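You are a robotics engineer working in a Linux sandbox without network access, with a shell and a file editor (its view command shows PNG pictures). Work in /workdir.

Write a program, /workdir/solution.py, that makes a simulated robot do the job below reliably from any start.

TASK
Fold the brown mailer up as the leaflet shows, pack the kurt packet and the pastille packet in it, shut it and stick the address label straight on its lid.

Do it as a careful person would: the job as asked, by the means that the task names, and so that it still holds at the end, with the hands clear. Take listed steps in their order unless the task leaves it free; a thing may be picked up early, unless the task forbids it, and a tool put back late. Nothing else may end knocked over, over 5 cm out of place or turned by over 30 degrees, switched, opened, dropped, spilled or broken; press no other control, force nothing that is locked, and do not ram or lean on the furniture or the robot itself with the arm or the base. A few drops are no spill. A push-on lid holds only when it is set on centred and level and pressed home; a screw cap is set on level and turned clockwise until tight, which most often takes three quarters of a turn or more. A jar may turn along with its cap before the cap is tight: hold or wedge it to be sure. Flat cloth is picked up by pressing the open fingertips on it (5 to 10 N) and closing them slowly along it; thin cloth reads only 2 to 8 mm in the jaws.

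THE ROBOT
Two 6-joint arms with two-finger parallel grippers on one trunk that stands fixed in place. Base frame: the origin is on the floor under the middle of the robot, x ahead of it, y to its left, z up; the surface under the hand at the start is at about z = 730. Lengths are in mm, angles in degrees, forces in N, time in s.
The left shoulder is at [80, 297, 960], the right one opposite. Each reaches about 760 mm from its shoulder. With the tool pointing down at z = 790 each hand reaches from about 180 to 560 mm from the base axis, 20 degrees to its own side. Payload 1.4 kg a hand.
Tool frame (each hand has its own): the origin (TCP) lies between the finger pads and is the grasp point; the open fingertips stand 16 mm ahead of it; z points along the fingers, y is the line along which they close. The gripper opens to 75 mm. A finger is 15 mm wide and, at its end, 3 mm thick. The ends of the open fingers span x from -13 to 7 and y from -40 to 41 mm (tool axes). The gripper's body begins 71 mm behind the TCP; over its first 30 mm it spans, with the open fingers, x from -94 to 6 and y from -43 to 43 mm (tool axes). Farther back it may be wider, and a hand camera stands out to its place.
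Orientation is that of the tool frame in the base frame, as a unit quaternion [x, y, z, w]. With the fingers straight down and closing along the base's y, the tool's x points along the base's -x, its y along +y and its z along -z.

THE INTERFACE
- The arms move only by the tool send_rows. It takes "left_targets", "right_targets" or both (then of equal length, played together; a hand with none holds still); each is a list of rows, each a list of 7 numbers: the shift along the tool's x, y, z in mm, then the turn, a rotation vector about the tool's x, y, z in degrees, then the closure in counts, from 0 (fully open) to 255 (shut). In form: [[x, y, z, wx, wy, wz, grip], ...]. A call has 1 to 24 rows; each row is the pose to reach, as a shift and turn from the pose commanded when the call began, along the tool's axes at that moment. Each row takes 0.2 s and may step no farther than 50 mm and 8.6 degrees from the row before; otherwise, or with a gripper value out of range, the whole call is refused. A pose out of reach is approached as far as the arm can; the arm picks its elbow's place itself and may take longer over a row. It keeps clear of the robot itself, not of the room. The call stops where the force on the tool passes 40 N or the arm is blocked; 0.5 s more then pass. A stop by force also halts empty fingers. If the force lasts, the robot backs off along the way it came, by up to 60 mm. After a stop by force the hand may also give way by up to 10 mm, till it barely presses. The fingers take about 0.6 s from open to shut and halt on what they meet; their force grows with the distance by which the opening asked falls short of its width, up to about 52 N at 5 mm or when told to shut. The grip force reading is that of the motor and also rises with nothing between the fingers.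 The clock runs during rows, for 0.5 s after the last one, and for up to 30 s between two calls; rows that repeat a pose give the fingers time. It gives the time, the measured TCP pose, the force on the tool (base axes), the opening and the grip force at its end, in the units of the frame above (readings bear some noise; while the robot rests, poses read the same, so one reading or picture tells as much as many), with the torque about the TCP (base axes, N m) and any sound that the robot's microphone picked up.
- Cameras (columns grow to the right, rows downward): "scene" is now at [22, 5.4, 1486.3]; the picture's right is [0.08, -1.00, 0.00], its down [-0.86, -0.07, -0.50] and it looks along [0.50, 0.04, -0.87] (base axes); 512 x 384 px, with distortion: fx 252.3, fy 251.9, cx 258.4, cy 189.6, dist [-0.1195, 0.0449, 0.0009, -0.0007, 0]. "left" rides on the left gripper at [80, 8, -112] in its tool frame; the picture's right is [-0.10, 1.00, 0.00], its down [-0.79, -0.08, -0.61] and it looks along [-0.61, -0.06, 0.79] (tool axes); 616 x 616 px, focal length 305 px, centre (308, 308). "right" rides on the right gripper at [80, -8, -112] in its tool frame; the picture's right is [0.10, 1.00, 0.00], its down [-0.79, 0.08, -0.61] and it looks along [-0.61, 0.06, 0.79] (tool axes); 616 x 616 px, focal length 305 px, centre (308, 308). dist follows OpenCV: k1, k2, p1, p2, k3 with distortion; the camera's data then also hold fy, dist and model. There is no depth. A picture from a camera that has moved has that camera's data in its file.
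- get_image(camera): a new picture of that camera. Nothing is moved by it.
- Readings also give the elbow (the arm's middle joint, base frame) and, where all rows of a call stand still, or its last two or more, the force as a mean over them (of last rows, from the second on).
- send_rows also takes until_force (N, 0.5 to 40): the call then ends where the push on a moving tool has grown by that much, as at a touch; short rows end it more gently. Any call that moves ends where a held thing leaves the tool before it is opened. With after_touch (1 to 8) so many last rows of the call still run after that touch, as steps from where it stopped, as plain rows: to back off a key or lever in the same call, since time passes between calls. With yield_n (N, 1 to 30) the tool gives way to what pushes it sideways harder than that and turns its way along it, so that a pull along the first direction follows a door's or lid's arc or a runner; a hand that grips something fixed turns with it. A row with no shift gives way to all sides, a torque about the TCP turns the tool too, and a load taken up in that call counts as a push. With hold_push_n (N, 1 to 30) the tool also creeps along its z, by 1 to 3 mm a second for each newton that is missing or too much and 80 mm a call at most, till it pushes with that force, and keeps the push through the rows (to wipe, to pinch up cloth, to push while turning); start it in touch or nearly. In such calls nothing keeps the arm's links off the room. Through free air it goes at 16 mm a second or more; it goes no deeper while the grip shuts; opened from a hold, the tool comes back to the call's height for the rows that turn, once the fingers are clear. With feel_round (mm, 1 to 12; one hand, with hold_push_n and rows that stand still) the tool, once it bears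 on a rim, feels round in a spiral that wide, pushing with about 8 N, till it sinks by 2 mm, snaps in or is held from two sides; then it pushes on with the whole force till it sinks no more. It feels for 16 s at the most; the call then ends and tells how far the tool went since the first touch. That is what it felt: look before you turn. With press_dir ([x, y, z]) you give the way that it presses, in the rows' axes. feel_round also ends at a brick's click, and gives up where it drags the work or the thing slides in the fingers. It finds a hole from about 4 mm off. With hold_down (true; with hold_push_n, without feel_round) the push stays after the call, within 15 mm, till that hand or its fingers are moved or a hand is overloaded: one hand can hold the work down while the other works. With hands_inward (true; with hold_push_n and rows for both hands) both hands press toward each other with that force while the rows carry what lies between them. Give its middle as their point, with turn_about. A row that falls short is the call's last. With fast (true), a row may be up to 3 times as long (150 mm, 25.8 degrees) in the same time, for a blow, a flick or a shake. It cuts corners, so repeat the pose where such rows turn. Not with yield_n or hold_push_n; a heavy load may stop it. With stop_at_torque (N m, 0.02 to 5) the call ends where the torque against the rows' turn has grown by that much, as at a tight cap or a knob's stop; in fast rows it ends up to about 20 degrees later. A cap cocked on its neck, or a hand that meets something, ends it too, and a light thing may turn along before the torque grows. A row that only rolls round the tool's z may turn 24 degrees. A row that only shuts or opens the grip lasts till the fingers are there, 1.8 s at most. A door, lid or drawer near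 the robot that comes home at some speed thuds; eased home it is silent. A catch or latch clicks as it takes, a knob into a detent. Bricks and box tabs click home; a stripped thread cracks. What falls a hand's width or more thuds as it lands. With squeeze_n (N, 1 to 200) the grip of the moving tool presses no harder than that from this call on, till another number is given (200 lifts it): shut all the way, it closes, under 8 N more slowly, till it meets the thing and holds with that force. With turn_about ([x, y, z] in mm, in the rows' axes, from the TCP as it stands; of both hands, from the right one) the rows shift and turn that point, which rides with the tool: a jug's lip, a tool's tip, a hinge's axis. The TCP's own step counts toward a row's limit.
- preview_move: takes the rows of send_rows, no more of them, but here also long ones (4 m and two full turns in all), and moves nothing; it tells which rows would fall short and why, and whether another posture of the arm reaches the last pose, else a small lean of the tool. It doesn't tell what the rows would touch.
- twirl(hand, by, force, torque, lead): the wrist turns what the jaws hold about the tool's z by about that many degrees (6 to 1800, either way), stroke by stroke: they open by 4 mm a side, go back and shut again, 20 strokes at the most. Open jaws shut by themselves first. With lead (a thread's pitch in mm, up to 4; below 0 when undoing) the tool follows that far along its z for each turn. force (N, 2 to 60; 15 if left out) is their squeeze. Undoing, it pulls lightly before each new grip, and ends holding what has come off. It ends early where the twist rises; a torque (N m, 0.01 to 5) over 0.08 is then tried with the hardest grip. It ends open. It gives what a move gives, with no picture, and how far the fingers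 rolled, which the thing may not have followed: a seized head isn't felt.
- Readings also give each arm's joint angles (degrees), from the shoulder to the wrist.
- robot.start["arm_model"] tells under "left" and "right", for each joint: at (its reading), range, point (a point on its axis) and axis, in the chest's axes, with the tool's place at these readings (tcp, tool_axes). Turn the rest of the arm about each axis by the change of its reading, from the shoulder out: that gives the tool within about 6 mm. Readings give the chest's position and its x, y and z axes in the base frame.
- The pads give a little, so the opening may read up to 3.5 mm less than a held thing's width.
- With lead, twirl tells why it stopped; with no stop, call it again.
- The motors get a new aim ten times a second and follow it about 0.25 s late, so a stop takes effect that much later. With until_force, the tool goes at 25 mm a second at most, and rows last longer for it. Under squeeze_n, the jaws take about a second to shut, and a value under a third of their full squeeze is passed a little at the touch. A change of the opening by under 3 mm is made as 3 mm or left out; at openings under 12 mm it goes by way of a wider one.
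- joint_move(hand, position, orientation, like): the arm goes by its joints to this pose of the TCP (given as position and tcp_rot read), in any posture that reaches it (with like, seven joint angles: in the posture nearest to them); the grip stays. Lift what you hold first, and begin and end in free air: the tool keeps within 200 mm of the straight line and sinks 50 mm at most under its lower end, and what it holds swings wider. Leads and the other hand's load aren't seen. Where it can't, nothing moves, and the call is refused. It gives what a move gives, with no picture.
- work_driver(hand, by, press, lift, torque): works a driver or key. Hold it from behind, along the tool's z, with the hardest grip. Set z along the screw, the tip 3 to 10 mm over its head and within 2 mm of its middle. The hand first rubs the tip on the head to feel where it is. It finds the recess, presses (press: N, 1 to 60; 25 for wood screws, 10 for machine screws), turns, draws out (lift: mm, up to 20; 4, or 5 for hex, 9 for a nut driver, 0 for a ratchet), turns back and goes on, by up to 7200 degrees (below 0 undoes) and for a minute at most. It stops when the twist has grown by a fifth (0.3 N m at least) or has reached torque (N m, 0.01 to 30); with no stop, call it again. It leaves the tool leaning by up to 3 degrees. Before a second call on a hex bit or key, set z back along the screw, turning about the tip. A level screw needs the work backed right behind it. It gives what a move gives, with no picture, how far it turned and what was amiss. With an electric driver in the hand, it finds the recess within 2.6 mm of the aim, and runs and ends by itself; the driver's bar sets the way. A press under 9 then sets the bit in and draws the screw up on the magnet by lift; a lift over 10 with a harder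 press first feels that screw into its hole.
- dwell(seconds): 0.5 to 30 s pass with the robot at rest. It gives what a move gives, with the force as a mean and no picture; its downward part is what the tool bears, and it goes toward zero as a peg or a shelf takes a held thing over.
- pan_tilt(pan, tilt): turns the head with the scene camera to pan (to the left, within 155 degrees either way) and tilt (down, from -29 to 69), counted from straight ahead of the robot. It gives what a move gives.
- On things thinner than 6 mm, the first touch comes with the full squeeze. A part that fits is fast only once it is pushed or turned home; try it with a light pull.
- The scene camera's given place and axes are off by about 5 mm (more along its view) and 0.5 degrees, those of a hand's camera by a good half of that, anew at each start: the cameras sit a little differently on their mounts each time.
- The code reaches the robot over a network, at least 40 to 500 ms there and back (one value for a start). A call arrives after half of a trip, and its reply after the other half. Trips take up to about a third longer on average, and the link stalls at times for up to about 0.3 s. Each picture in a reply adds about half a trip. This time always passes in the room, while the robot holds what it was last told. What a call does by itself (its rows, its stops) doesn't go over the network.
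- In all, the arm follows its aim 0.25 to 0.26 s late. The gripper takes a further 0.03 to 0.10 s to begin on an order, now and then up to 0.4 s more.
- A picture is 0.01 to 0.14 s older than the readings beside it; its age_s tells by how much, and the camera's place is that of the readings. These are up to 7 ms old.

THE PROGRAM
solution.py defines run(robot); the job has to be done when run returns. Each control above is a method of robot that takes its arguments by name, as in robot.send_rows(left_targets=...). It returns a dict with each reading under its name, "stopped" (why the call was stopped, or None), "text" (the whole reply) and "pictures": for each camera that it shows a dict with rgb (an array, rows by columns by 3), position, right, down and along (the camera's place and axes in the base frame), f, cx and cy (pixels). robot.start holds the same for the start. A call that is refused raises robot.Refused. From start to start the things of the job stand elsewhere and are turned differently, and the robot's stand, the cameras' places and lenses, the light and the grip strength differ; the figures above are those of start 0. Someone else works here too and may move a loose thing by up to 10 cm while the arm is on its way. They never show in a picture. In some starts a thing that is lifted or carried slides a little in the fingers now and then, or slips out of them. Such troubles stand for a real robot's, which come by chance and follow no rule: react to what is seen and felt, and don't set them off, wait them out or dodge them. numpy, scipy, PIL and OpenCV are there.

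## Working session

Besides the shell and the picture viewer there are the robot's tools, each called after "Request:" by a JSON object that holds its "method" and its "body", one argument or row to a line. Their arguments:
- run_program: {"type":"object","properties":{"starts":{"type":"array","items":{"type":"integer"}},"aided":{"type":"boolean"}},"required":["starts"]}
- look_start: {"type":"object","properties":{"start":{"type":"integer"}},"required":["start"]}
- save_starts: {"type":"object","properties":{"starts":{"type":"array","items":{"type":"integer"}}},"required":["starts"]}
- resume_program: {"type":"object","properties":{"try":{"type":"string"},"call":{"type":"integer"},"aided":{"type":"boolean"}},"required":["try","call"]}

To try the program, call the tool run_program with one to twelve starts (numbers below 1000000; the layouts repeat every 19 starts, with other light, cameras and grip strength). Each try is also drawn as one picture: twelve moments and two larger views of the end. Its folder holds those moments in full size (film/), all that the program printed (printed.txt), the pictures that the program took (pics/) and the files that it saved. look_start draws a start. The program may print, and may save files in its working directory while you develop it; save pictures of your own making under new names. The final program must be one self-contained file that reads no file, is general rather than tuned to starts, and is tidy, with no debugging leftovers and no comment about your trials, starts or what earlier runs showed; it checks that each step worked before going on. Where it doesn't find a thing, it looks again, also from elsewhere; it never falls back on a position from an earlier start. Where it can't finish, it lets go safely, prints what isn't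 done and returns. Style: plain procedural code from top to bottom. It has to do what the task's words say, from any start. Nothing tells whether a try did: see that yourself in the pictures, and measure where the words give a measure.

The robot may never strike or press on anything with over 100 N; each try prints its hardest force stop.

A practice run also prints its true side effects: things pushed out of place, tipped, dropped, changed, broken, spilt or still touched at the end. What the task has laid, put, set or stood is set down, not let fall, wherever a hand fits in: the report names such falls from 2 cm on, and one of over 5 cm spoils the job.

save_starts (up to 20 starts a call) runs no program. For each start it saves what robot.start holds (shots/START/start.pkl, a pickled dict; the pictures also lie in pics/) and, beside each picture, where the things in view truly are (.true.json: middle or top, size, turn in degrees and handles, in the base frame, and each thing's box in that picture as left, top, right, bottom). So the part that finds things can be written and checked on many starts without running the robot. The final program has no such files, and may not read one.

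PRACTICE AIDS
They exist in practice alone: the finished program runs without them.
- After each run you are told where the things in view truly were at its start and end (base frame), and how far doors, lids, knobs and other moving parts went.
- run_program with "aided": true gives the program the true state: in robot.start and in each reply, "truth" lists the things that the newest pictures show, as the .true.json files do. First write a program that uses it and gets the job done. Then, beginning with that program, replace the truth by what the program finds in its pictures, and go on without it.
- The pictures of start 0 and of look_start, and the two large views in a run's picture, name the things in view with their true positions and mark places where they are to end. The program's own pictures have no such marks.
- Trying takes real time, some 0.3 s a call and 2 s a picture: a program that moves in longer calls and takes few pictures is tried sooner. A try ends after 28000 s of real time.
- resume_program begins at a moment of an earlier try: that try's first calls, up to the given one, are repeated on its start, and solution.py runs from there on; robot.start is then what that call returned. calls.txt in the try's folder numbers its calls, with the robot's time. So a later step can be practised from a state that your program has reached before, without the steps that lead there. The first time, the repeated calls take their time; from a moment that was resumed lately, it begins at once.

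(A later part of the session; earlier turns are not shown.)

```bash
cd /workdir; cat src/a_arm.py src/b_model.py
```

```text
"""Folds the brown mailer, packs the two packets, shuts it and sticks the label on its lid."""
from types import SimpleNamespace

import cv2
import numpy as np
from scipy.ndimage import map_coordinates
from scipy.optimize import least_squares
from scipy.spatial import cKDTree
from scipy.spatial.transform import Rotation as Rot

S = SimpleNamespace()  # what the program knows of the robot and the room
TABLE = 730.0
UP = np.array([0.0, 0.0, 1.0])


class GiveUp(Exception):
    """A step could not be done."""


class Stopped(GiveUp):
    """The robot ended a move by itself."""


# ---------------------------------------------------------------- geometry

def vec(*v):
    return np.array(v, float)


def unit(v):
    return np.asarray(v, float) / np.linalg.norm(v)


def sin(a):
    return np.sin(np.radians(a))


def cos(a):
    return np.cos(np.radians(a))


def wrap(a, period=360.0):
    return (a + period / 2) % period - period / 2


def rx(a):
    c, s = cos(a), sin(a)
    return np.array([[1, 0, 0], [0, c, -s], [0, s, c]])


def ry(a):
    c, s = cos(a), sin(a)
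    return np.array([[c, 0, s], [0, 1, 0], [-s, 0, c]])


def rz(a):
    c, s = cos(a), sin(a)
    return np.array([[c, -s, 0], [s, c, 0], [0, 0, 1]])


def turn(rotvec):
    return Rot.from_rotvec(np.array(rotvec, float), degrees=True).as_matrix()


def turn_of(R):
    return Rot.from_matrix(R).as_rotvec(degrees=True)


def pose(p, R):
    T = np.eye(4)
    T[:3, :3], T[:3, 3] = R, p
    return T


def inverse(T):
    return pose(-T[:3, :3].T @ T[:3, 3], T[:3, :3].T)


def apply(T, P):
    return np.asarray(P, float) @ T[:3, :3].T + T[:3, 3]


def nudge(x, pivot=(0, 0, 0)):
    """A small turn x[:3] about the pivot, then a shift x[3:]."""
    R = turn(x[:3])
    return pose(pivot - R @ pivot + x[3:6], R)


def tool(z, y):
    """The tool's axes with the fingers along z, closing as nearly along y as can be."""
    z = unit(z)
    y = unit(y - z * (z @ y))
    return np.column_stack([np.cross(y, z), y, z])


def robust_fit(residuals, x, scales, plain):
    """Gauss-Newton steps that discount misses beyond each scale in turn, but for the last few, plain, ones."""
    for scale in scales:
        r = residuals(x)
        J = np.column_stack([(residuals(x + d) - r) / 0.01 for d in 0.01 * np.eye(len(x))])
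        step = np.zeros(len(x))
        for _ in range(6):
            weight = 1 / (1 + ((r + J @ step) / scale) ** 2)
            weight[len(r) - plain:] = 1
            step = -np.linalg.solve((J.T * weight) @ J + 1e-9 * np.eye(len(x)), (J.T * weight) @ r)
        x = x + step
    return x


DOWN = tool([0, 0, -1], [0, 1, 0])


# ---------------------------------------------------------------- the arms

SIDE = {'left': 1.0, 'right': -1.0}
OTHER = {'left': 'right', 'right': 'left'}
Q_LOW, Q_HIGH = vec(-148, -88, 22, -88, 2, -118), vec(173, 118, 175, 88, 178, 118)
UPPER_ARM, FOREARM, ELBOW_SET, WRIST = 264.0, 245.0, 60.0, 74.0
HAND = vec(44.2, 0, 166.4)
PLAY = vec(0.35, 1.28, 1.02, 0.95, 0.95, 0.85)  # degrees by which friction holds a joint back
SAG = vec(0, 0.17, 0.22, 0, 0.15, 0)
STIFFNESS = vec(80, 80, 80, 10, 10, 10)  # N m per radian
FLEX = vec(0.08, 0.08, 0.08, 0.02, 0.02, 0.02)  # the gears give by this much more, unseen by the readings
DROOP = 0.00056  # degrees for each kg mm
TIP = vec(4.5, 0, 16)


def shoulder(h):
    return vec(60, 300 * SIDE[h], 960)


def chain(h, q):
    """The tool's pose as the robot reckons it, and a point on and the direction of each axis."""
    s = SIDE[h]
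    R1 = rz(-s * q[0])
    R2 = R1 @ ry(q[1])
    R3 = R2 @ ry(q[2])
    R4 = R3 @ ry(q[3])
    R5 = R4 @ rx(-s * (q[4] - 90))
    R6 = R5 @ rz(-s * q[5])
    P = np.cumsum([shoulder(h), R1[:, 0] * 20, R2[:, 2] * UPPER_ARM, R3 @ [-ELBOW_SET, 0, FOREARM],
                   R4[:, 2] * WRIST, np.zeros(3)], axis=0)
    axes = np.array([-s * UP, R1[:, 1], R1[:, 1], R1[:, 1], -s * R4[:, 0], -s * R5[:, 2]])
    return pose(P[5] + R6 @ HAND, R6), P, axes


def plain_joints(h, T):
    """The joint angles that give this pose by the robot's own reckoning."""
    s, R = SIDE[h], T[:3, :3]
    w = T[:3, 3] - R @ HAND - shoulder(h)
    heading = np.degrees(np.arctan2(w[1], w[0]))
    M = rz(-heading) @ R
    side = -np.degrees(np.arcsin(np.clip(M[1, 2], -1, 1)))
    pitch = np.degrees(np.arctan2(M[0, 2], M[2, 2])) % 360
    N = (ry(pitch) @ rx(side)).T @ M
    roll = np.degrees(np.arctan2(N[1, 0], N[0, 0]))
    r, z = np.hypot(w[0], w[1]) - 20 - WRIST * sin(pitch), w[2] - WRIST * cos(pitch)
    fore = np.hypot(FOREARM, ELBOW_SET)
    bend = np.arccos(np.clip((r * r + z * z - UPPER_ARM ** 2 - fore ** 2) / (2 * UPPER_ARM * fore), -1, 1))
    q2 = np.degrees(np.arctan2(r, z) - np.arctan2(fore * np.sin(bend), UPPER_ARM + fore * np.cos(bend)))
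    q3 = np.degrees(bend + np.arctan2(ELBOW_SET, FOREARM))
    return vec(-s * heading, q2, q3, pitch - q2 - q3, 90 - s * side, -s * roll)


def droop(q):
    """Degrees by which the arm's own weight bends its gears."""
    elbow = UPPER_ARM * sin(q[1])
    wrist = FOREARM * sin(q[1] + q[2]) - ELBOW_SET * cos(q[1] + q[2])
    beyond = 2.1 * wrist + 145 * sin(q[1] + q[2] + q[3])
    return DROOP * vec(0, 3.3 * elbow + beyond, beyond, 0, 0, 0)


def tool_pose(h, q, err=None):
    """Where the tool truly is at these readings; err holds the joints' and the mount's errors."""
    err = S.err[h] if err is None else err
    return nudge(err[6:12], shoulder(h)) @ chain(h, q + droop(q) + err[:6])[0]


def joints_for(h, p, R, point=TIP):
    """The readings at which that point of the tool truly is at p, with the axes R."""
    err = S.err[h]
    q = plain_joints(h, inverse(nudge(err[6:12], shoulder(h))) @ pose(p - R @ point, R)) - err[:6]
    return q - droop(q - droop(q))


def joint_margin(q):
    return min((q - Q_LOW).min(), (Q_HIGH - q).min())


def joints(h):
    return np.delete(np.array(S.last[h + '_joint angles'], float), 2)


def give(h, arm):
    """Degrees by which each motor has to lead so that the tool bears the wanted force."""
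    T, P, axes = chain(h, arm.aim + S.err[h][:6])
    return np.degrees(np.cross(axes, apply(T, arm.point) - P) @ arm.force / 1000 / STIFFNESS)


def true_joints(h):
    return joints(h) - FLEX * give(h, S.arm[h])


def where(h, point=None):
    return apply(tool_pose(h, true_joints(h)), S.arm[h].point if point is None else point)


def width(h):
    return S.last[h + '_gripper_width']


def counts(opening):
    return int(np.clip(round(255 * (1 - opening / 75)), 0, 255))


def balls(h, q, opening):
    """Balls (x, y, z, radius) that stand for the fingers (the first six), the hand and the forearm."""
    T, P, _ = chain(h, q + droop(q) + S.err[h][:6])
    y = opening / 2
    hand = [(x, s * (y + dy), z, r) for x, dy, z, r in ((4, 1, 13, 3), (-5, 3, -8, 11), (-16, 4, -35, 18)) for s in (1, -1)]
    hand += [(x, 25 * s, -82, 21) for x in (-15, -73) for s in (1, -1)]
    hand += [(-44, 0, -115, 35), (-44, 0, -165, 35), (20, 0, -118, 14), (50, 0, -118, 14), (80, 0, -116, 24)]
    hand = np.array(hand, float)
    arm = [P[4], P[3]] + [P[2] + (P[3] - P[2]) * t for t in (0, 0.25, 0.5, 0.75)]
    middles = apply(nudge(S.err[h][6:12], shoulder(h)), np.vstack([apply(T, hand[:, :3]), arm]))
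    return np.column_stack([middles, np.r_[hand[:, 3], [38] * len(arm)]])


def gap_to_block(B, low, high):
    return (np.linalg.norm(np.maximum(np.maximum(low - B[:, :3], B[:, :3] - high), 0), axis=1) - B[:, 3]).min()


def gap_to_stand(h, B):
    column = gap_to_block(B[:-5], shoulder(h) - (0, 0, 100), shoulder(h) + (0, 0, 40)) - 55
    return min(column, gap_to_block(B, vec(-300, -400, 805), vec(168, 400, 897)))


def gap_between(A, B):
    return (np.linalg.norm(A[:, None, :3] - B[None, :, :3], axis=2) - A[:, None, 3] - B[None, :, 3]).min()


def room(h, p, R, opening=0.0, point=TIP, others=None):
    """Millimetres to spare in this pose: to the joints' ends, the robot's stand, the table, other balls."""
    q = joints_for(h, p, R, point)
    B = balls(h, q, opening)
    spare = [4 * (joint_margin(q) - 3), gap_to_stand(h, B) - 20, 2 * ((B[6:, 2] - B[6:, 3]).min() - TABLE - 8)]
    low = B[B[:, 2] - B[:, 3] < TABLE + 82]
    spare += list(on_map(S.clear, low) - low[:, 3])
    return min(spare if others is None else spare + [gap_between(B, others) - 15])


def lean(heading, angle, roll=0.0):
    """A tool whose top leans by angle toward heading; at roll 0 the camera is on that side too."""
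    return rz(heading + 180) @ ry(-angle) @ rz(roll) @ DOWN


def take_readings_as_aim(h):
    arm = S.arm[h]
    arm.aim, arm.lead, arm.trim, arm.force = joints(h), np.zeros(6), np.zeros(6), np.zeros(3)
    arm.sent = chain(h, arm.aim)[0]


def way(p, R, force=(0, 0, 0), opening=None, point=None, step=30.0, swing=6.0, hold=0):
    """A place for a point of the tool, the force to bear there, and mm and degrees a row."""
    return SimpleNamespace(p=np.array(p, float), R=R, force=np.array(force, float), opening=opening,
                           point=point, step=step, swing=swing, hold=hold)


def plan_rows(h, ways):
    """Aims that lead the soft joints by their friction and by the give under the force."""
    arm, rows = SimpleNamespace(**vars(S.arm[h])), []
    for w in ways:
        arm.point = arm.point if w.point is None else np.array(w.point, float)
        arm.opening = arm.opening if w.opening is None else w.opening
        T = tool_pose(h, arm.aim)
        p0, R0, force0 = apply(T, arm.point), T[:3, :3], arm.force
        swing = turn_of(R0.T @ w.R)
        n = max(1, int(np.ceil(max(np.linalg.norm(w.p - p0) / w.step, np.linalg.norm(swing) / w.swing) - 1e-3)))
        for t in np.minimum(np.arange(1, n + w.hold + 1) / n, 1):
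            q = joints_for(h, p0 + (w.p - p0) * t, R0 @ turn(swing * t), arm.point)
            if joint_margin(q) < 0:
                say('beyond reach', h, w.p, q)
            arm.lead = np.clip(arm.lead + 6 * (q - arm.aim), -PLAY, PLAY)
            arm.aim, arm.force = q, force0 + (w.force - force0) * t
            arm.sent = chain(h, np.clip(q + arm.lead + arm.trim - SAG + (1 + FLEX) * give(h, arm), Q_LOW, Q_HIGH))[0]
            rows.append(SimpleNamespace(**vars(arm)))
    return rows


def go(ways, **options):
    """Moves the hands named in ways together; False if the robot stopped on the way."""
    plans = {h: plan_rows(h, w if isinstance(w, list) else [w]) for h, w in ways.items()}
    longest = 3 if options.get('fast') else 1
    rows = [{h: S.arm[h] for h in plans}]
    for i in range(max(map(len, plans.values()))):
        before, after = rows[-1], {h: plan[min(i, len(plan) - 1)] for h, plan in plans.items()}
        steps = {h: inverse(before[h].sent) @ after[h].sent for h in plans}
        parts = max(max(np.linalg.norm(D[:3, 3]) / 49, np.linalg.norm(turn_of(D[:3, :3])) / 8.4) for D in steps.values())
        parts = max(1, int(np.ceil(parts / longest)))
        for t in np.arange(1, parts + 1) / parts:
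            rows.append({h: SimpleNamespace(**vars(after[h])) for h in plans})
            for h, D in steps.items():
                rows[-1][h].sent = before[h].sent @ pose(D[:3, 3] * t, turn(turn_of(D[:3, :3]) * t))
    for i in range(1, len(rows), 24):
        part, targets = rows[i:i + 24], {}
        for h in plans:
            steps = [inverse(S.arm[h].sent) @ row[h].sent for row in part]
            targets[h + '_targets'] = [D[:3, 3].tolist() + turn_of(D[:3, :3]).tolist() + [counts(row[h].opening)]
                                       for D, row in zip(steps, part)]
        heard(S.robot.send_rows(**targets, **options))
        S.arm.update(part[-1])
        if S.last['stopped']:
            for h in plans:
                take_readings_as_aim(h)
                S.unsure.add(h)
            return False
    return True


def stay(h, **changes):
    """A way that keeps the hand's present aim."""
    arm = S.arm[h]
    T = tool_pose(h, arm.aim)
    return way(apply(T, arm.point), T[:3, :3], **{'force': arm.force, **changes})


def route(h, p, R, opening=None, point=TIP, over=0.0):
    """Long rows through free air: up to the height over, across with each joint turning the short way, down to p."""
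    T = tool_pose(h, S.arm[h].aim)
    start, end = (np.r_[v[:2], max(v[2], over)] for v in (apply(T, point), np.array(p, float)))
    q0, q1 = joints_for(h, start, T[:3, :3], point), joints_for(h, end, R, point)
    swing = np.linalg.norm(turn_of(T[:3, :3].T @ R))
    n = 1 + int(np.ceil(max(np.linalg.norm(end - start) / 70, abs(q1 - q0).max() / 15, swing / 14)))
    ways = [way(start, T[:3, :3], point=point, step=45)] if over > apply(T, point)[2] + 1 else []
    for t in np.interp(np.arange(1, n + 1), [0, 1, n - 1, n], [0, 0.5, n - 1.5, n - 1]) / (n - 1) if n > 2 else (0.5, 1):
        ways.append(way(start + (end - start) * t, tool_pose(h, q0 + (q1 - q0) * t)[:3, :3], opening=opening, point=point,
                        step=120, swing=22))
    return ways + [way(p, R, step=35)]


def fly(routes):
    """Takes hands along routes; one of two waits for the other where they would come too close."""
    if len(routes) == 2:
        bodies = {h: [balls(h, arm.aim, arm.opening) for arm in [S.arm[h]] + plan_rows(h, routes[h])] for h in SIDE}

        def gap(choice):
            late, wait = choice
            A, B = bodies[late][:1] * wait + bodies[late], bodies[OTHER[late]]
            return min(30, *(gap_between(A[min(i, len(A) - 1)], B[min(i, len(B) - 1)]) for i in range(1, max(len(A), len(B))))) - wait / 2

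        late, wait = max(((h, wait) for wait in (0, 2, 4, 7, 11) for h in SIDE), key=gap)
        routes = {**routes, late: [stay(late)] * wait + routes[late]}
    if not go(routes, fast=True):
        raise Stopped('an arm met something on its way')


def settle(*hands, within=1.2):
    """Corrects each joint by its reading till hands that touch nothing are at their aims."""
    for _ in range(3):
        off = [h for h in hands if np.linalg.norm(where(h) - stay(h).p) > within]
        for h in off:
            arm = S.arm[h]
            miss = arm.aim - joints(h)
            miss[abs(miss) < 0.14] = 0
            short = miss * arm.lead > 0.95 * abs(miss) * PLAY
            arm.trim = arm.trim + np.clip(miss, -1, 1) * short
            arm.lead = np.where(miss == 0, arm.lead, np.sign(miss) * PLAY)
        if off:
            go({h: stay(h, hold=1) for h in off})


def anchor(h):
    """After a stop, makes the robot's commanded pose known again; the hand must be in free air."""
    arm = S.arm[h]
    T = chain(h, arm.aim)[0]
    heard(S.robot.joint_move(hand=h, position=T[:3, 3].tolist(), orientation=Rot.from_matrix(T[:3, :3]).as_quat().tolist(),
                             like=np.insert(arm.aim, 2, 0).tolist()))
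    arm.sent, arm.lead, arm.trim = T, np.zeros(6), np.zeros(6)
    S.unsure.discard(h)


def heard(reply):
    S.last = reply
    note(reply)


def begin(robot):
    S.robot, S.last, S.unsure = robot, robot.start, set()
    S.err = {'left': np.zeros(18), 'right': np.zeros(18), 'scene': np.zeros(6)}
    S.mount = {h: inverse(pose(S.last[h + '_position'], Rot.from_quat(S.last[h + '_tcp_rot']).as_matrix()))
               @ given_pose(S.last['pictures'][h]) for h in SIDE if 'pictures' in S.last and h in S.last['pictures']}
    S.arm = {h: SimpleNamespace(point=TIP, opening=75.0) for h in SIDE}
    for h in SIDE:
        take_readings_as_aim(h)


# ---------------------------------------------------------------- the mailer's shape
# Its own axes: x to its right, y from the front wall to the lid, origin under the base's middle.

def arc(x, y, radius, start, end, n):
    return [(x + radius * cos(a), y + radius * sin(a)) for a in np.linspace(start, end, n)]


def blank_panels():
    """For each panel: its parent, a point of its crease, the way it points and its outline when flat."""
    panels = {
        'base': (None, (0, 0), (0, 0), [(-98, -64), (98, -64), (98, 64), (-98, 64)]),
        'front': ('base', (0, -64), (0, -1),
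                  [(-95, -64), (-95, -126.3)] + arc(0, -126.3, 11, 180, 0, 5) + [(95, -126.3), (95, -64)]),
        'back': ('base', (0, 64), (0, 1), [(-95, 64), (95, 64), (95, 127), (-95, 127)]),
        'lid': ('back', (0, 127), (0, 1), [(-87, 127), (87, 127), (87, 251.6), (-87, 251.6)]),
        'tuck': ('lid', (0, 251.6), (0, 1),
                 [(-83.3, 251.6), (83.3, 251.6)] + arc(61.3, 286, 22, 0, 90, 4) + arc(-61.3, 286, 22, 90, 180, 4))}
    ear = [(95, 66.5), (152, 67.5), (155.3, 70.5), (155.3, 109), (132, 122.5), (95, 125)]
    wing = [(87, 129), (97, 131), (105, 134.5), (113, 140), (122, 149), (131, 163), (141.3, 181), (141.3, 225.5), (87, 245)]
    inner = [(168.2, -61), (229.3, -58.5), (229.3, -44), (231.5, -43), (231.5, -24.5), (229.3, -23.5)]
    inner += [(x, -y) for x, y in reversed(inner)]
    for side, s in ACROSS.items():
        for name, parent, crease, outline in (
                ('front ear', 'front', 95, [(x, -y) for x, y in ear]), ('back ear', 'back', 95, ear),
                ('wing', 'lid', 87, wing),
                ('outer', 'base', 98.2, [(98.2, -65.3), (161.2, -65.3), (161.2, 65.3), (98.2, 65.3)]),
                ('top', side + ' outer', 161.2, [(161.2, -61.5), (168.2, -61.5), (168.2, 61.5), (161.2, 61.5)]),
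                ('inner', side + ' top', 168.2, inner)):
            panels[side + ' ' + name] = (parent, (s * crease, 0), (s, 0), [(s * x, y) for x, y in outline])
    return {name: SimpleNamespace(parent=parent, crease=vec(*crease, CARD / 2), out=vec(*out, 0), outline=np.array(outline, float))
            for name, (parent, crease, out, outline) in panels.items()}


ACROSS = {'left': -1.0, 'right': 1.0}
CARD = 3.0
PANELS = blank_panels()
PLACE = ('x', 'y', 'yaw')


def frames(box):
    """For each panel, the pose that takes its flat points to where they are in the room."""
    poses = {'base': pose([box['x'], box['y'], TABLE], rz(box['yaw']))}
    for name, panel in PANELS.items():
        if panel.parent:
            R = ry(-panel.out[0] * box[name]) if panel.out[0] else rx(panel.out[1] * box[name])
            poses[name] = poses[panel.parent] @ pose(panel.crease - R @ panel.crease, R)
    return poses


def on_panel(name, p, **angles):
    return apply(frames({**S.box, **angles})[name], p)


def at(x, y, z):
    return on_panel('base', (x, y, z))


def along(x, y, z):
    return rz(S.box['yaw']) @ vec(x, y, z)


def outline_points():
    """Points along each panel's outline: the panel's number, the point, the outline's direction."""
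    rows = []
    for k, panel in enumerate(PANELS.values()):
        for a, b in zip(panel.outline, np.roll(panel.outline, -1, 0)):
            length = np.linalg.norm(b - a)
            if length > 6:
                rows += [(k, *(a + (b - a) * t / length), *((b - a) / length))
                         for t in np.linspace(3, length - 3, max(1, int(length / 5)))]
    rows = np.array(rows)
    return rows[:, 0].astype(int), np.insert(rows[:, 1:3], 2, 0, axis=1), np.insert(rows[:, 3:5], 2, 0, axis=1)


EDGE_PANEL, EDGE_POINT, EDGE_WAY = outline_points()
SLABS = [np.array([np.insert(p.outline, 2, z, axis=1) for z in (0, CARD)]) for p in PANELS.values()]


def placed(box, panel, P):
    """Flat points, each with its panel's number, taken to the room."""
    T = np.array(list(frames(box).values()))[panel]
    return np.einsum('nij,nj->ni', T[:, :3, :3], P) + T[:, :3, 3]
```

```bash
cd /workdir; cat src/g_fold.py
```

```text
# ---------------------------------------------------------------- creasing

def pin(p, R, load=10):
    """Holds the mailer down with shut fingertips."""
    p = touching(p, R)
    return [way(p + 10 * UP, R), way(p + 3 * UP, R), way(p, R, -load / 2 * UP), way(p, R, -load * UP, hold=1)]


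def unpin(h, rise=15):
    at_rest = stay(h, force=(0, 0, 0))
    return [stay(h, force=S.arm[h].force / 2), at_rest, way(at_rest.p + 12 * UP, at_rest.R), way(at_rest.p + rise * UP, at_rest.R, step=45)]


def outward(name):
    return along(*PANELS[name].out)


def finger(R, out, opening):
    """The inner corner of the end of the finger on that side."""
    return vec(4.5, np.sign(R[:, 1] @ out) * opening / 2, 16)


def swung(name, edge, angle, reach=1.0, under=0.0):
    """A point of a panel, a share of the way from its crease to the given edge, with the panel at this angle."""
    panel, edge = PANELS[name], vec(*edge, CARD / 2)
    p = edge - panel.out * ((edge - panel.crease) @ panel.out) * (1 - reach) - under * UP
    return on_panel(name, p, **{name: angle})


def lift_lid_end():
    """Raises the tuck's edge by friction till it stays off the table, then gets under it and breaks the back crease."""
    out, held, holding = outward('tuck'), at(0, 20, CARD), slanted(outward('front'), 35, 12)
    R, start = slanted(out, 12), at(0, 308, 0.5)
    fly({'left': route('left', start + 7 * out + 22 * UP, R, opening=45, point=finger(R, out, 45), over=TABLE + 100),
         'right': route('right', held + 24 * UP, holding, opening=0, over=TABLE + 100)})
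    against = pin(held, holding, 12)
    move({'left': [way(start + 7 * out + z * UP, R) for z in (10, 4)] + [way(start + 7 * out, R, -3 * UP, hold=1)], 'right': against})
    floor = np.clip(where('left')[2] - start[2], -5, 5) * UP
    acting = [way(start + floor + gap * out, R, -1.8 * UP - push * out) for gap, push in ((3, 3), (0, 5.5), (0, 7), (0, 8), (0, 8))]

    def edge(lid):
        return on_panel('tuck', (0, 308, 1), back=min(lid, 9), lid=lid, tuck=min(lid / 4, 4)) + floor

    for a in (0, 0.3, 1, 2, 4, 6.5, 9, 13, 18, 23, 28, 28):
        radial = unit(edge(a) - on_panel('lid', (0, 127, 1), back=min(a, 9)))
        acting.append(way(edge(a), R, -8 * radial + min(1.3, a / 6) * np.cross(along(1, 0, 0), radial)))
    acting += [way(edge(20), R, -4 * radial), way(edge(12), R, -1 * radial), way(edge(7) + 8 * out, R), way(edge(6) + 30 * out, R)]
    move({'left': acting, 'right': [way(against[-1].p, holding, -12 * UP + max(0, -w.force @ out - 2.5) * out) for w in acting]})
    R = slanted(out, 45, 10)
    ways = [way(at(0, 335, 35), R, opening=75, point=finger(R, out, 75), swing=8), way(at(0, 325, 14), R), way(at(0, 318, 7), R, hold=1),
            way(at(0, 285, 7), R, step=12)]
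    for a in (8, 14, 20, 27, 34, 41, 48, 48, 36, 24, 14):
        ways.append(way(on_panel('tuck', (0, 283, 0), back=a, lid=8, tuck=0), R, 1.2 * UP * (a > 14)))
    move({'left': ways + [way(ways[-1].p + 50 * out, R), way(ways[-1].p + 50 * out + 30 * UP, R, opening=0, point=TIP)]})
    move({'right': unpin('right', 60)})
    S.box.update(back=14, lid=5)


def set_angle(most):
    """Where a crease comes to rest after it has been bent so far."""
    return 0.6 * min(most, 133) - 4


def beside(h, name, edge, opening=75):
    """The route that lays an open finger next to a flat panel's edge."""
    out = outward(name)
    R, p = slanted(out, 45, 10), swung(name, edge, 0) + 14 * out + 7 * UP
    return route(h, p + 20 * UP, R, opening=opening, point=finger(R, out, opening), over=TABLE + 100) + [way(p + 6 * UP, R), way(p, R)]


def slip_under(h, name, far=34):
    now = stay(h)
    move({h: way(now.p - far * outward(name), now.R, step=12, hold=1)})


def felt_angle(h, name):
    """The angle round a panel's crease at which the fingertip stands."""
    panel = PANELS[name]
    p = apply(inverse(frames(S.box)[panel.parent]), where(h)) - panel.crease
    return np.degrees(np.arctan2(p[2], p @ panel.out))


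def sweep(h, name, edge, end, force, opening):
    """Bends over a panel whose edge lies on the open finger; the crease takes the most force till it has broken."""
    out, R = outward(name), stay(h).R

    def at_angle(a, push):
        return way(swung(name, edge, a, 0.82, 1.5), R, frames({**S.box, name: a})[name][:3, 2] * push)

    ways = [way(stay(h).p, R, force / 4 * (UP - out), opening=w, point=finger(R, out, w)) for w in np.linspace(S.arm[h].opening, opening, 4)[1:]]
    ways += [at_angle(a, force * share) for a, share in ((22, 0.6), (30, 0.8), (40, 1), (50, 1))]
    for extra in (1, 1.3, 1.6):
        move({h: ways + [at_angle(55, force * extra)] * 2})
        ways = [];say('  felt',name,felt_angle(h, name).round())
        if felt_angle(h, name) > 60:
            break
    ways = [at_angle(a, force * 0.6) for a in np.linspace(70, end, int(end / 12) - 4)] + [at_angle(end, force * 0.8)] * 2
    ways += [at_angle(a, 0) for a in np.linspace(end, set_angle(end) - 14, 5)[1:]]
    move({h: ways + [way(ways[-1].p + 30 * (out + UP), R), way(ways[-1].p + 30 * out + 70 * UP, R)]})
    S.box[name] = set_angle(end)


def raise_front():
    """Tips the blank by pressing its lid down, gets a finger under the front wall and bends it over."""
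    R, edge = slanted(outward('back'), 35, 12), (30, -126.3)
    fly({'left': route('left', on_panel('lid', (0, 215, 30)), R, opening=0, over=TABLE + 130), 'right': beside('right', 'front', edge)})
    move({'left': [way(at(0, 215, 25), R, step=15)] + pin(at(0, 215, CARD), R, 4)})
    slip_under('right', 'front')
    move({'left': unpin('left', 25) + [way(at(0, 205, 90), R, step=20), way(at(30, 8, 60), R, step=45), way(at(30, 8, 25), R)]
          + pin(at(30, 8, CARD), R, 14)})
    sweep('right', 'front', edge, 146, 7, 26)
    move({'left': unpin('left', 90)})


def raise_back():
    """Stands the lid up by its end, then bends the back wall over with shut fingertips."""
    out = outward('back')
    R, held, holding = slanted(out, 52, 20), at(0, -18, CARD), slanted(-out, 18, 12)
    fly({'left': route('left', at(0, 335, 35), R, opening=0, over=TABLE + 150),
         'right': route('right', held + 24 * UP, holding, opening=0, over=TABLE + 100)})

    def behind(y, back, lid, push=0.0, gap=4):
        T = frames({**S.box, 'back': back, 'lid': lid})['lid' if y > 127 else 'back']
        return way(apply(T, (0, y, -gap)), R, push * T[:3, 2], step=45)

    ways = [way(at(0, 315, 30), R, hold=1), way(at(0, 282, 30), R)]
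    ways += [behind(y, *bends, 1.3) for y, *bends in ((278, 12, 6), (278, 18, 12), (279, 27, 18), (280, 38, 22), (281, 50, 24),
                                                     (282, 62, 22), (283, 74, 19), (284, 86, 17), (285, 96, 16), (285, 96, 16))]
    ways += [behind(y, back, 8, gap=10) for y, back in ((280, 85), (270, 70), (250, 58), (210, 54), (170, 52), (135, 50), (116, 50))]
    bends = [(a, np.interp(a, (50, 110, 126), (0, 4.2, 7.5))) for a in (58, 68, 78, 88, 98, 108, 118, 126, 126, 126)]
    ways += [behind(116, a, 0, push) for a, push in bends] + [behind(116, a, 0) for a in (110, 90, 70, 55)]
    against = pin(held, holding, 14)
    against += [way(against[-1].p, holding, against[-1].force + max(0, -w.force @ out - 3) * out) for w in ways[4:]]
    move({'left': ways + [way(at(0, 170, 70), R), way(at(0, 290, 150), R, step=45)], 'right': against})
    move({'right': unpin('right', 90)})
    S.box.update(back=55, lid=0)


def ready(h):
    """The route to a place beside the mailer from which the hand's camera sees it."""
    return route(h, at(200 * ACROSS[h], -30, 150), slanted(outward(h + ' outer'), 20, 5), over=TABLE + 130)


def front_grip(h, place=None):
    """Where a hand pinches the upright front wall with the mailer at this place."""
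    box = {**S.box, **dict(zip(PLACE, place_of(S.box) if place is None else place)), 'front': 85}
    return apply(frames(box)['front'], (35 * ACROSS[h], -104, CARD / 2)), rz(box['yaw'] + 90 - 90 * SIDE[h]) @ ry(-22) @ DOWN


def take_front(h, others):
    p, R = front_grip(h)
    start = p + 10 * outward('front')
    fly({h: route(h, start + 45 * UP, R, opening=60, over=TABLE + 120), **others})
    move({h: [way(start + 15 * UP, R), way(start, R, hold=1), way(p, R, opening=0, hold=3)]})


def leave_front(h, p):
    R, aside = front_grip(h)[1], p + 6 * outward('front')
    return [way(p, R), way(aside, R, opening=50, hold=2), way(aside + 55 * UP, R)]


def carry_round():
    """Takes the mailer by its front wall and slides it round till its sides point to the two arms."""
    R = front_grip('left')[1]
    fly({'right': rest('right'), 'left': [way(at(0, 290, 150), stay('left').R), way(at(-20, 280, 255), R, step=45, swing=14),
                                          way(at(-35, 170, 255), R, step=60), way(at(-35, -40, 130), R, step=70)]})
    take_front('left', {})
    path = best_path(outline(S.box), place_of(S.box), S.second_place)
    places = [[np.interp(t, np.linspace(0, 1, len(path)), c) for c in path.T] for t in eased(abs(path[-1, 2] - path[0, 2]), 6)]
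    move({'left': [way(*front_grip('left', place), step=45, swing=8.3) for place in places]})
    S.box.update(zip(PLACE, S.second_place))
    move({'left': leave_front('left', front_grip('left')[0])})
    fly({h: ready(h) for h in SIDE})


def pushing(p, R, way_on):
    """Where the shut fingertips are when their end touches p on its way in this direction."""
    return p + 5.5 * R[:, 0] - way_on * (abs(way_on @ R) @ (8, 3, 0))


def ear_ways(h, wall):
    """Ways for shut fingertips that get behind an ear and bend it far in; its wall gives as it is pushed."""
    name, out, back = '%s %s ear' % (h, wall), outward(h + ' outer'), wall == 'back'
    ways = []
    for a, push in ((-30, 0), (-18, 0), (0, 0.3), (12, 1.2), *((a, 2) for a in range(24, 61, 12)), *((a, 1.5) for a in range(72, 133, 12)),
                    (137, 2), (137, 2), (115, 0), (90, 0), (60, 0)):
        R = slanted(out, np.interp(a, (20, 90), (45, 30)), np.interp(a, (20, 110), (5, 15) if back else (14, 8)))
        T = frames({**S.box, name: a, wall: S.box[wall] + 8 * push * cos(a)})[name]
        p = apply(T, (ACROSS[h] * 144, 93 if back else -93, 0))
        ways.append(way(pushing(p, R, T[:3, 2]), R, push * T[:3, 2]))
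    return ways


def across(h, x, z, y=-10):
    """A point so far out toward this hand's side, and so high."""
    return at(ACROSS[h] * x, y, z)


def crease_side(h):
    """Lifts the mailer to get a finger under a side flap, then bends the inner wall up against a fingertip set on its crease."""
    other, name, edge = OTHER[h], h + ' inner', (ACROSS[h] * 229.3, -10)
    take_front(other, {h: beside(h, name, edge, 36)})
    p, R = front_grip(other)
    move({other: way(p + 42 * UP + 8 * outward('back'), R, step=15)})
    slip_under(h, name, 30)
    move({other: [way(p + 10 * UP, R, step=15)] + leave_front(other, p + 10 * UP)})
    held, holding = across(h, 172, CARD), slanted(-outward(name), 50, 10)
    fly({other: route(other, held + 60 * UP - 25 * outward(name), holding, opening=0, over=TABLE + 110)})
    move({other: [way(held + 25 * UP, holding)] + pin(held, holding, 12)})
    sweep(h, name, edge, 92, 4.5, 18)
    move({other: unpin(other, 100)})


def fold_ears(h):
    """Bends in the two ears of a side while the other hand holds the base down; that hand stays there."""
    other, out = OTHER[h], outward(h + ' outer')
    held, holding = across(h, 15, CARD), slanted(-out, 25, 12)
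    for wall in ('front', 'back'):
        ways = ear_ways(h, wall)
        routes = {h: route(h, ways[0].p + 45 * out + 25 * UP, ways[0].R, opening=0, over=TABLE + 120)}
        if wall == 'front':
            routes[other] = route(other, held + 24 * UP, holding, opening=0, over=TABLE + 120)
        fly(routes)
        ways = {h: [way(ways[0].p + 20 * out + 5 * UP, ways[0].R)] + ways + [way(ways[-1].p + 60 * UP + 15 * out, ways[-1].R)]}
        move({**ways, other: pin(held, holding, 14)} if wall == 'front' else ways)
        S.box['%s %s ear' % (h, wall)] = 70


def raise_side(h):
    """Pulls a side flap off the table by its inner wall, then pushes the outer wall nearly upright."""
    outer, inner, out = h + ' outer', h + ' inner', outward(h + ' outer')
    bend = S.box[h + ' top'] + S.box[inner]

    def on_inner(a, x=202, **more):
        return way(on_panel(inner, (ACROSS[h] * x, -8, CARD / 2), **{outer: a}), slanted(out, 90 - bend - a, 15), **more)

    start = on_inner(0, 250)
    fly({h: route(h, start.p, start.R, opening=50, over=TABLE + 120)})
    ways = [on_inner(0, 218), on_inner(0, hold=1), on_inner(0, opening=0, hold=3)]
    ways += [on_inner(a, force=min(3, a / 5) * (cos(a) * UP - sin(a) * out)) for a in (4, 10, 17, 24, 31, 38, 45, 45)]
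    move({h: ways + [on_inner(32), on_inner(24), on_inner(24, opening=50, hold=2), on_inner(24, 255)]})
    S.box[outer] = 22
    R = slanted(out, 55, 12)
    fly({h: [way(across(h, 225, 110), stay(h).R, step=45), way(across(h, 225, 40), R, opening=0, swing=20)]})
    ways = [way(across(h, 190, 13), R), way(across(h, 160, 12), R)]
    for a, push in ((22, 1), (32, 2.5), (44, 3.2), (56, 3.2), (68, 3), (78, 3), (78, 3), (62, 0), (40, 0)):
        T = frames({**S.box, outer: a})[outer]
        ways.append(way(pushing(apply(T, (ACROSS[h] * 146, -8, 0)), R, T[:3, 2]), R, push * T[:3, 2]))
    move({h: ways + [way(across(h, 200, 35), R), way(across(h, 210, 120), R, step=45)]})
    S.box[outer] = 42


def nudge_front(h):
    """Pushes the front wall upright, after which it springs back less far."""
    R, inward = slanted(outward(h + ' outer'), 10, 15), outward('back')
    start = across(h, 55, 50, -115)
    fly({h: route(h, start, R, opening=0, over=TABLE + 130)})
    move({h: [way(across(h, 55, 50, -80), R, 1.5 * inward, step=15, hold=1), way(start + 15 * UP, R), way(start + 85 * UP, R, step=45)]})
    S.box['front'] = 75


def hold_back(h):
    """Pinches a back ear lightly and bears down on it so that the back wall stands upright."""
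    name, start, out = h + ' back ear', S.box['back'], outward(h + ' outer')

    def on_ear(back, press=0.0, above=0.0, **more):
        share = np.interp(back, (start, 90), (0, 1))
        p = on_panel(name, (ACROSS[h] * 146, 96, CARD / 2), **{'back': back, name: 80 + 8 * share})
        to_crease = unit(np.cross(out, np.cross(at(0, 64, 0) - p, out)))
        return way(p + above * UP, slanted(out, 0, 2 + 30 * share), press * (0.8 * (1 - share) * (to_crease + UP) - UP), **more)

    first = on_ear(start, above=50)
    fly({h: route(h, first.p, first.R, opening=36, over=TABLE + 130)})
    move({h: [on_ear(start, above=15), on_ear(start, hold=1), on_ear(start, opening=0, hold=4)]}, squeeze_n=10)
    move({h: [on_ear(start, 4)] + [on_ear(a, 8) for a in np.linspace(start, 92, 8)] + [on_ear(92, 9, hold=1)]})
    S.box.update({'back': 90, name: 88})


def roll_over(h):
    """Takes a side flap between the open fingers and closes it round the ears till its tabs lock."""
    outer, inner, out = h + ' outer', h + ' inner', outward(h + ' outer')

    def straddle(wall, bend, push, clear):
        T = frames({**S.box, outer: wall, h + ' top': max(0, bend - 125), inner: min(bend, 125)})
        R = slanted(out, np.interp(bend, (60, 110, 160), (40, 25, 0)), 22)
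        p = apply(T[inner], (ACROSS[h] * 214, -10, 0))
        closing, square = R[:, 1] * np.sign(R[:, 1] @ out), -T[outer][:3, 2]
        opening = np.clip((clear + (apply(T[outer], (ACROSS[h] * 140, 0, 0)) - p) @ square) / max(0.3, closing @ square), 0, 75)
        support = max(0, 3 - push * (1 + 1.5 * cos(bend))) * (clear <= 0)
        return way(p + closing * opening / 2, R, push * T[inner][:3, 2] - support * square, opening=opening, point=TIP)

    wall, bend = S.box[outer], S.box[inner] + S.box[h + ' top']
    ways = [straddle(*k) for k in ((wall - 6, bend - 12, 0, 75), (wall, bend, 0, 75), (54, bend + 8, 0.8, 60), (65, bend + 16, 1.4, 40), (73, bend + 26, 2, 25),
                                   (77, 88, 2.6, 12), (79, 100, 3, 4), (80, 112, 3, 0), (82, 124, 3.2, 0), (84, 136, 4, 0), (86, 148, 4.5, 0),
                                   (88, 162, 4.5, 0), (90, 176, 4, 0))]
    fly({h: route(h, ways[0].p, ways[0].R, opening=75, over=TABLE + 150)})
    move({h: ways + [way(ways[-1].p, ways[-1].R, -2 * UP, opening=0, hold=2)]})
```

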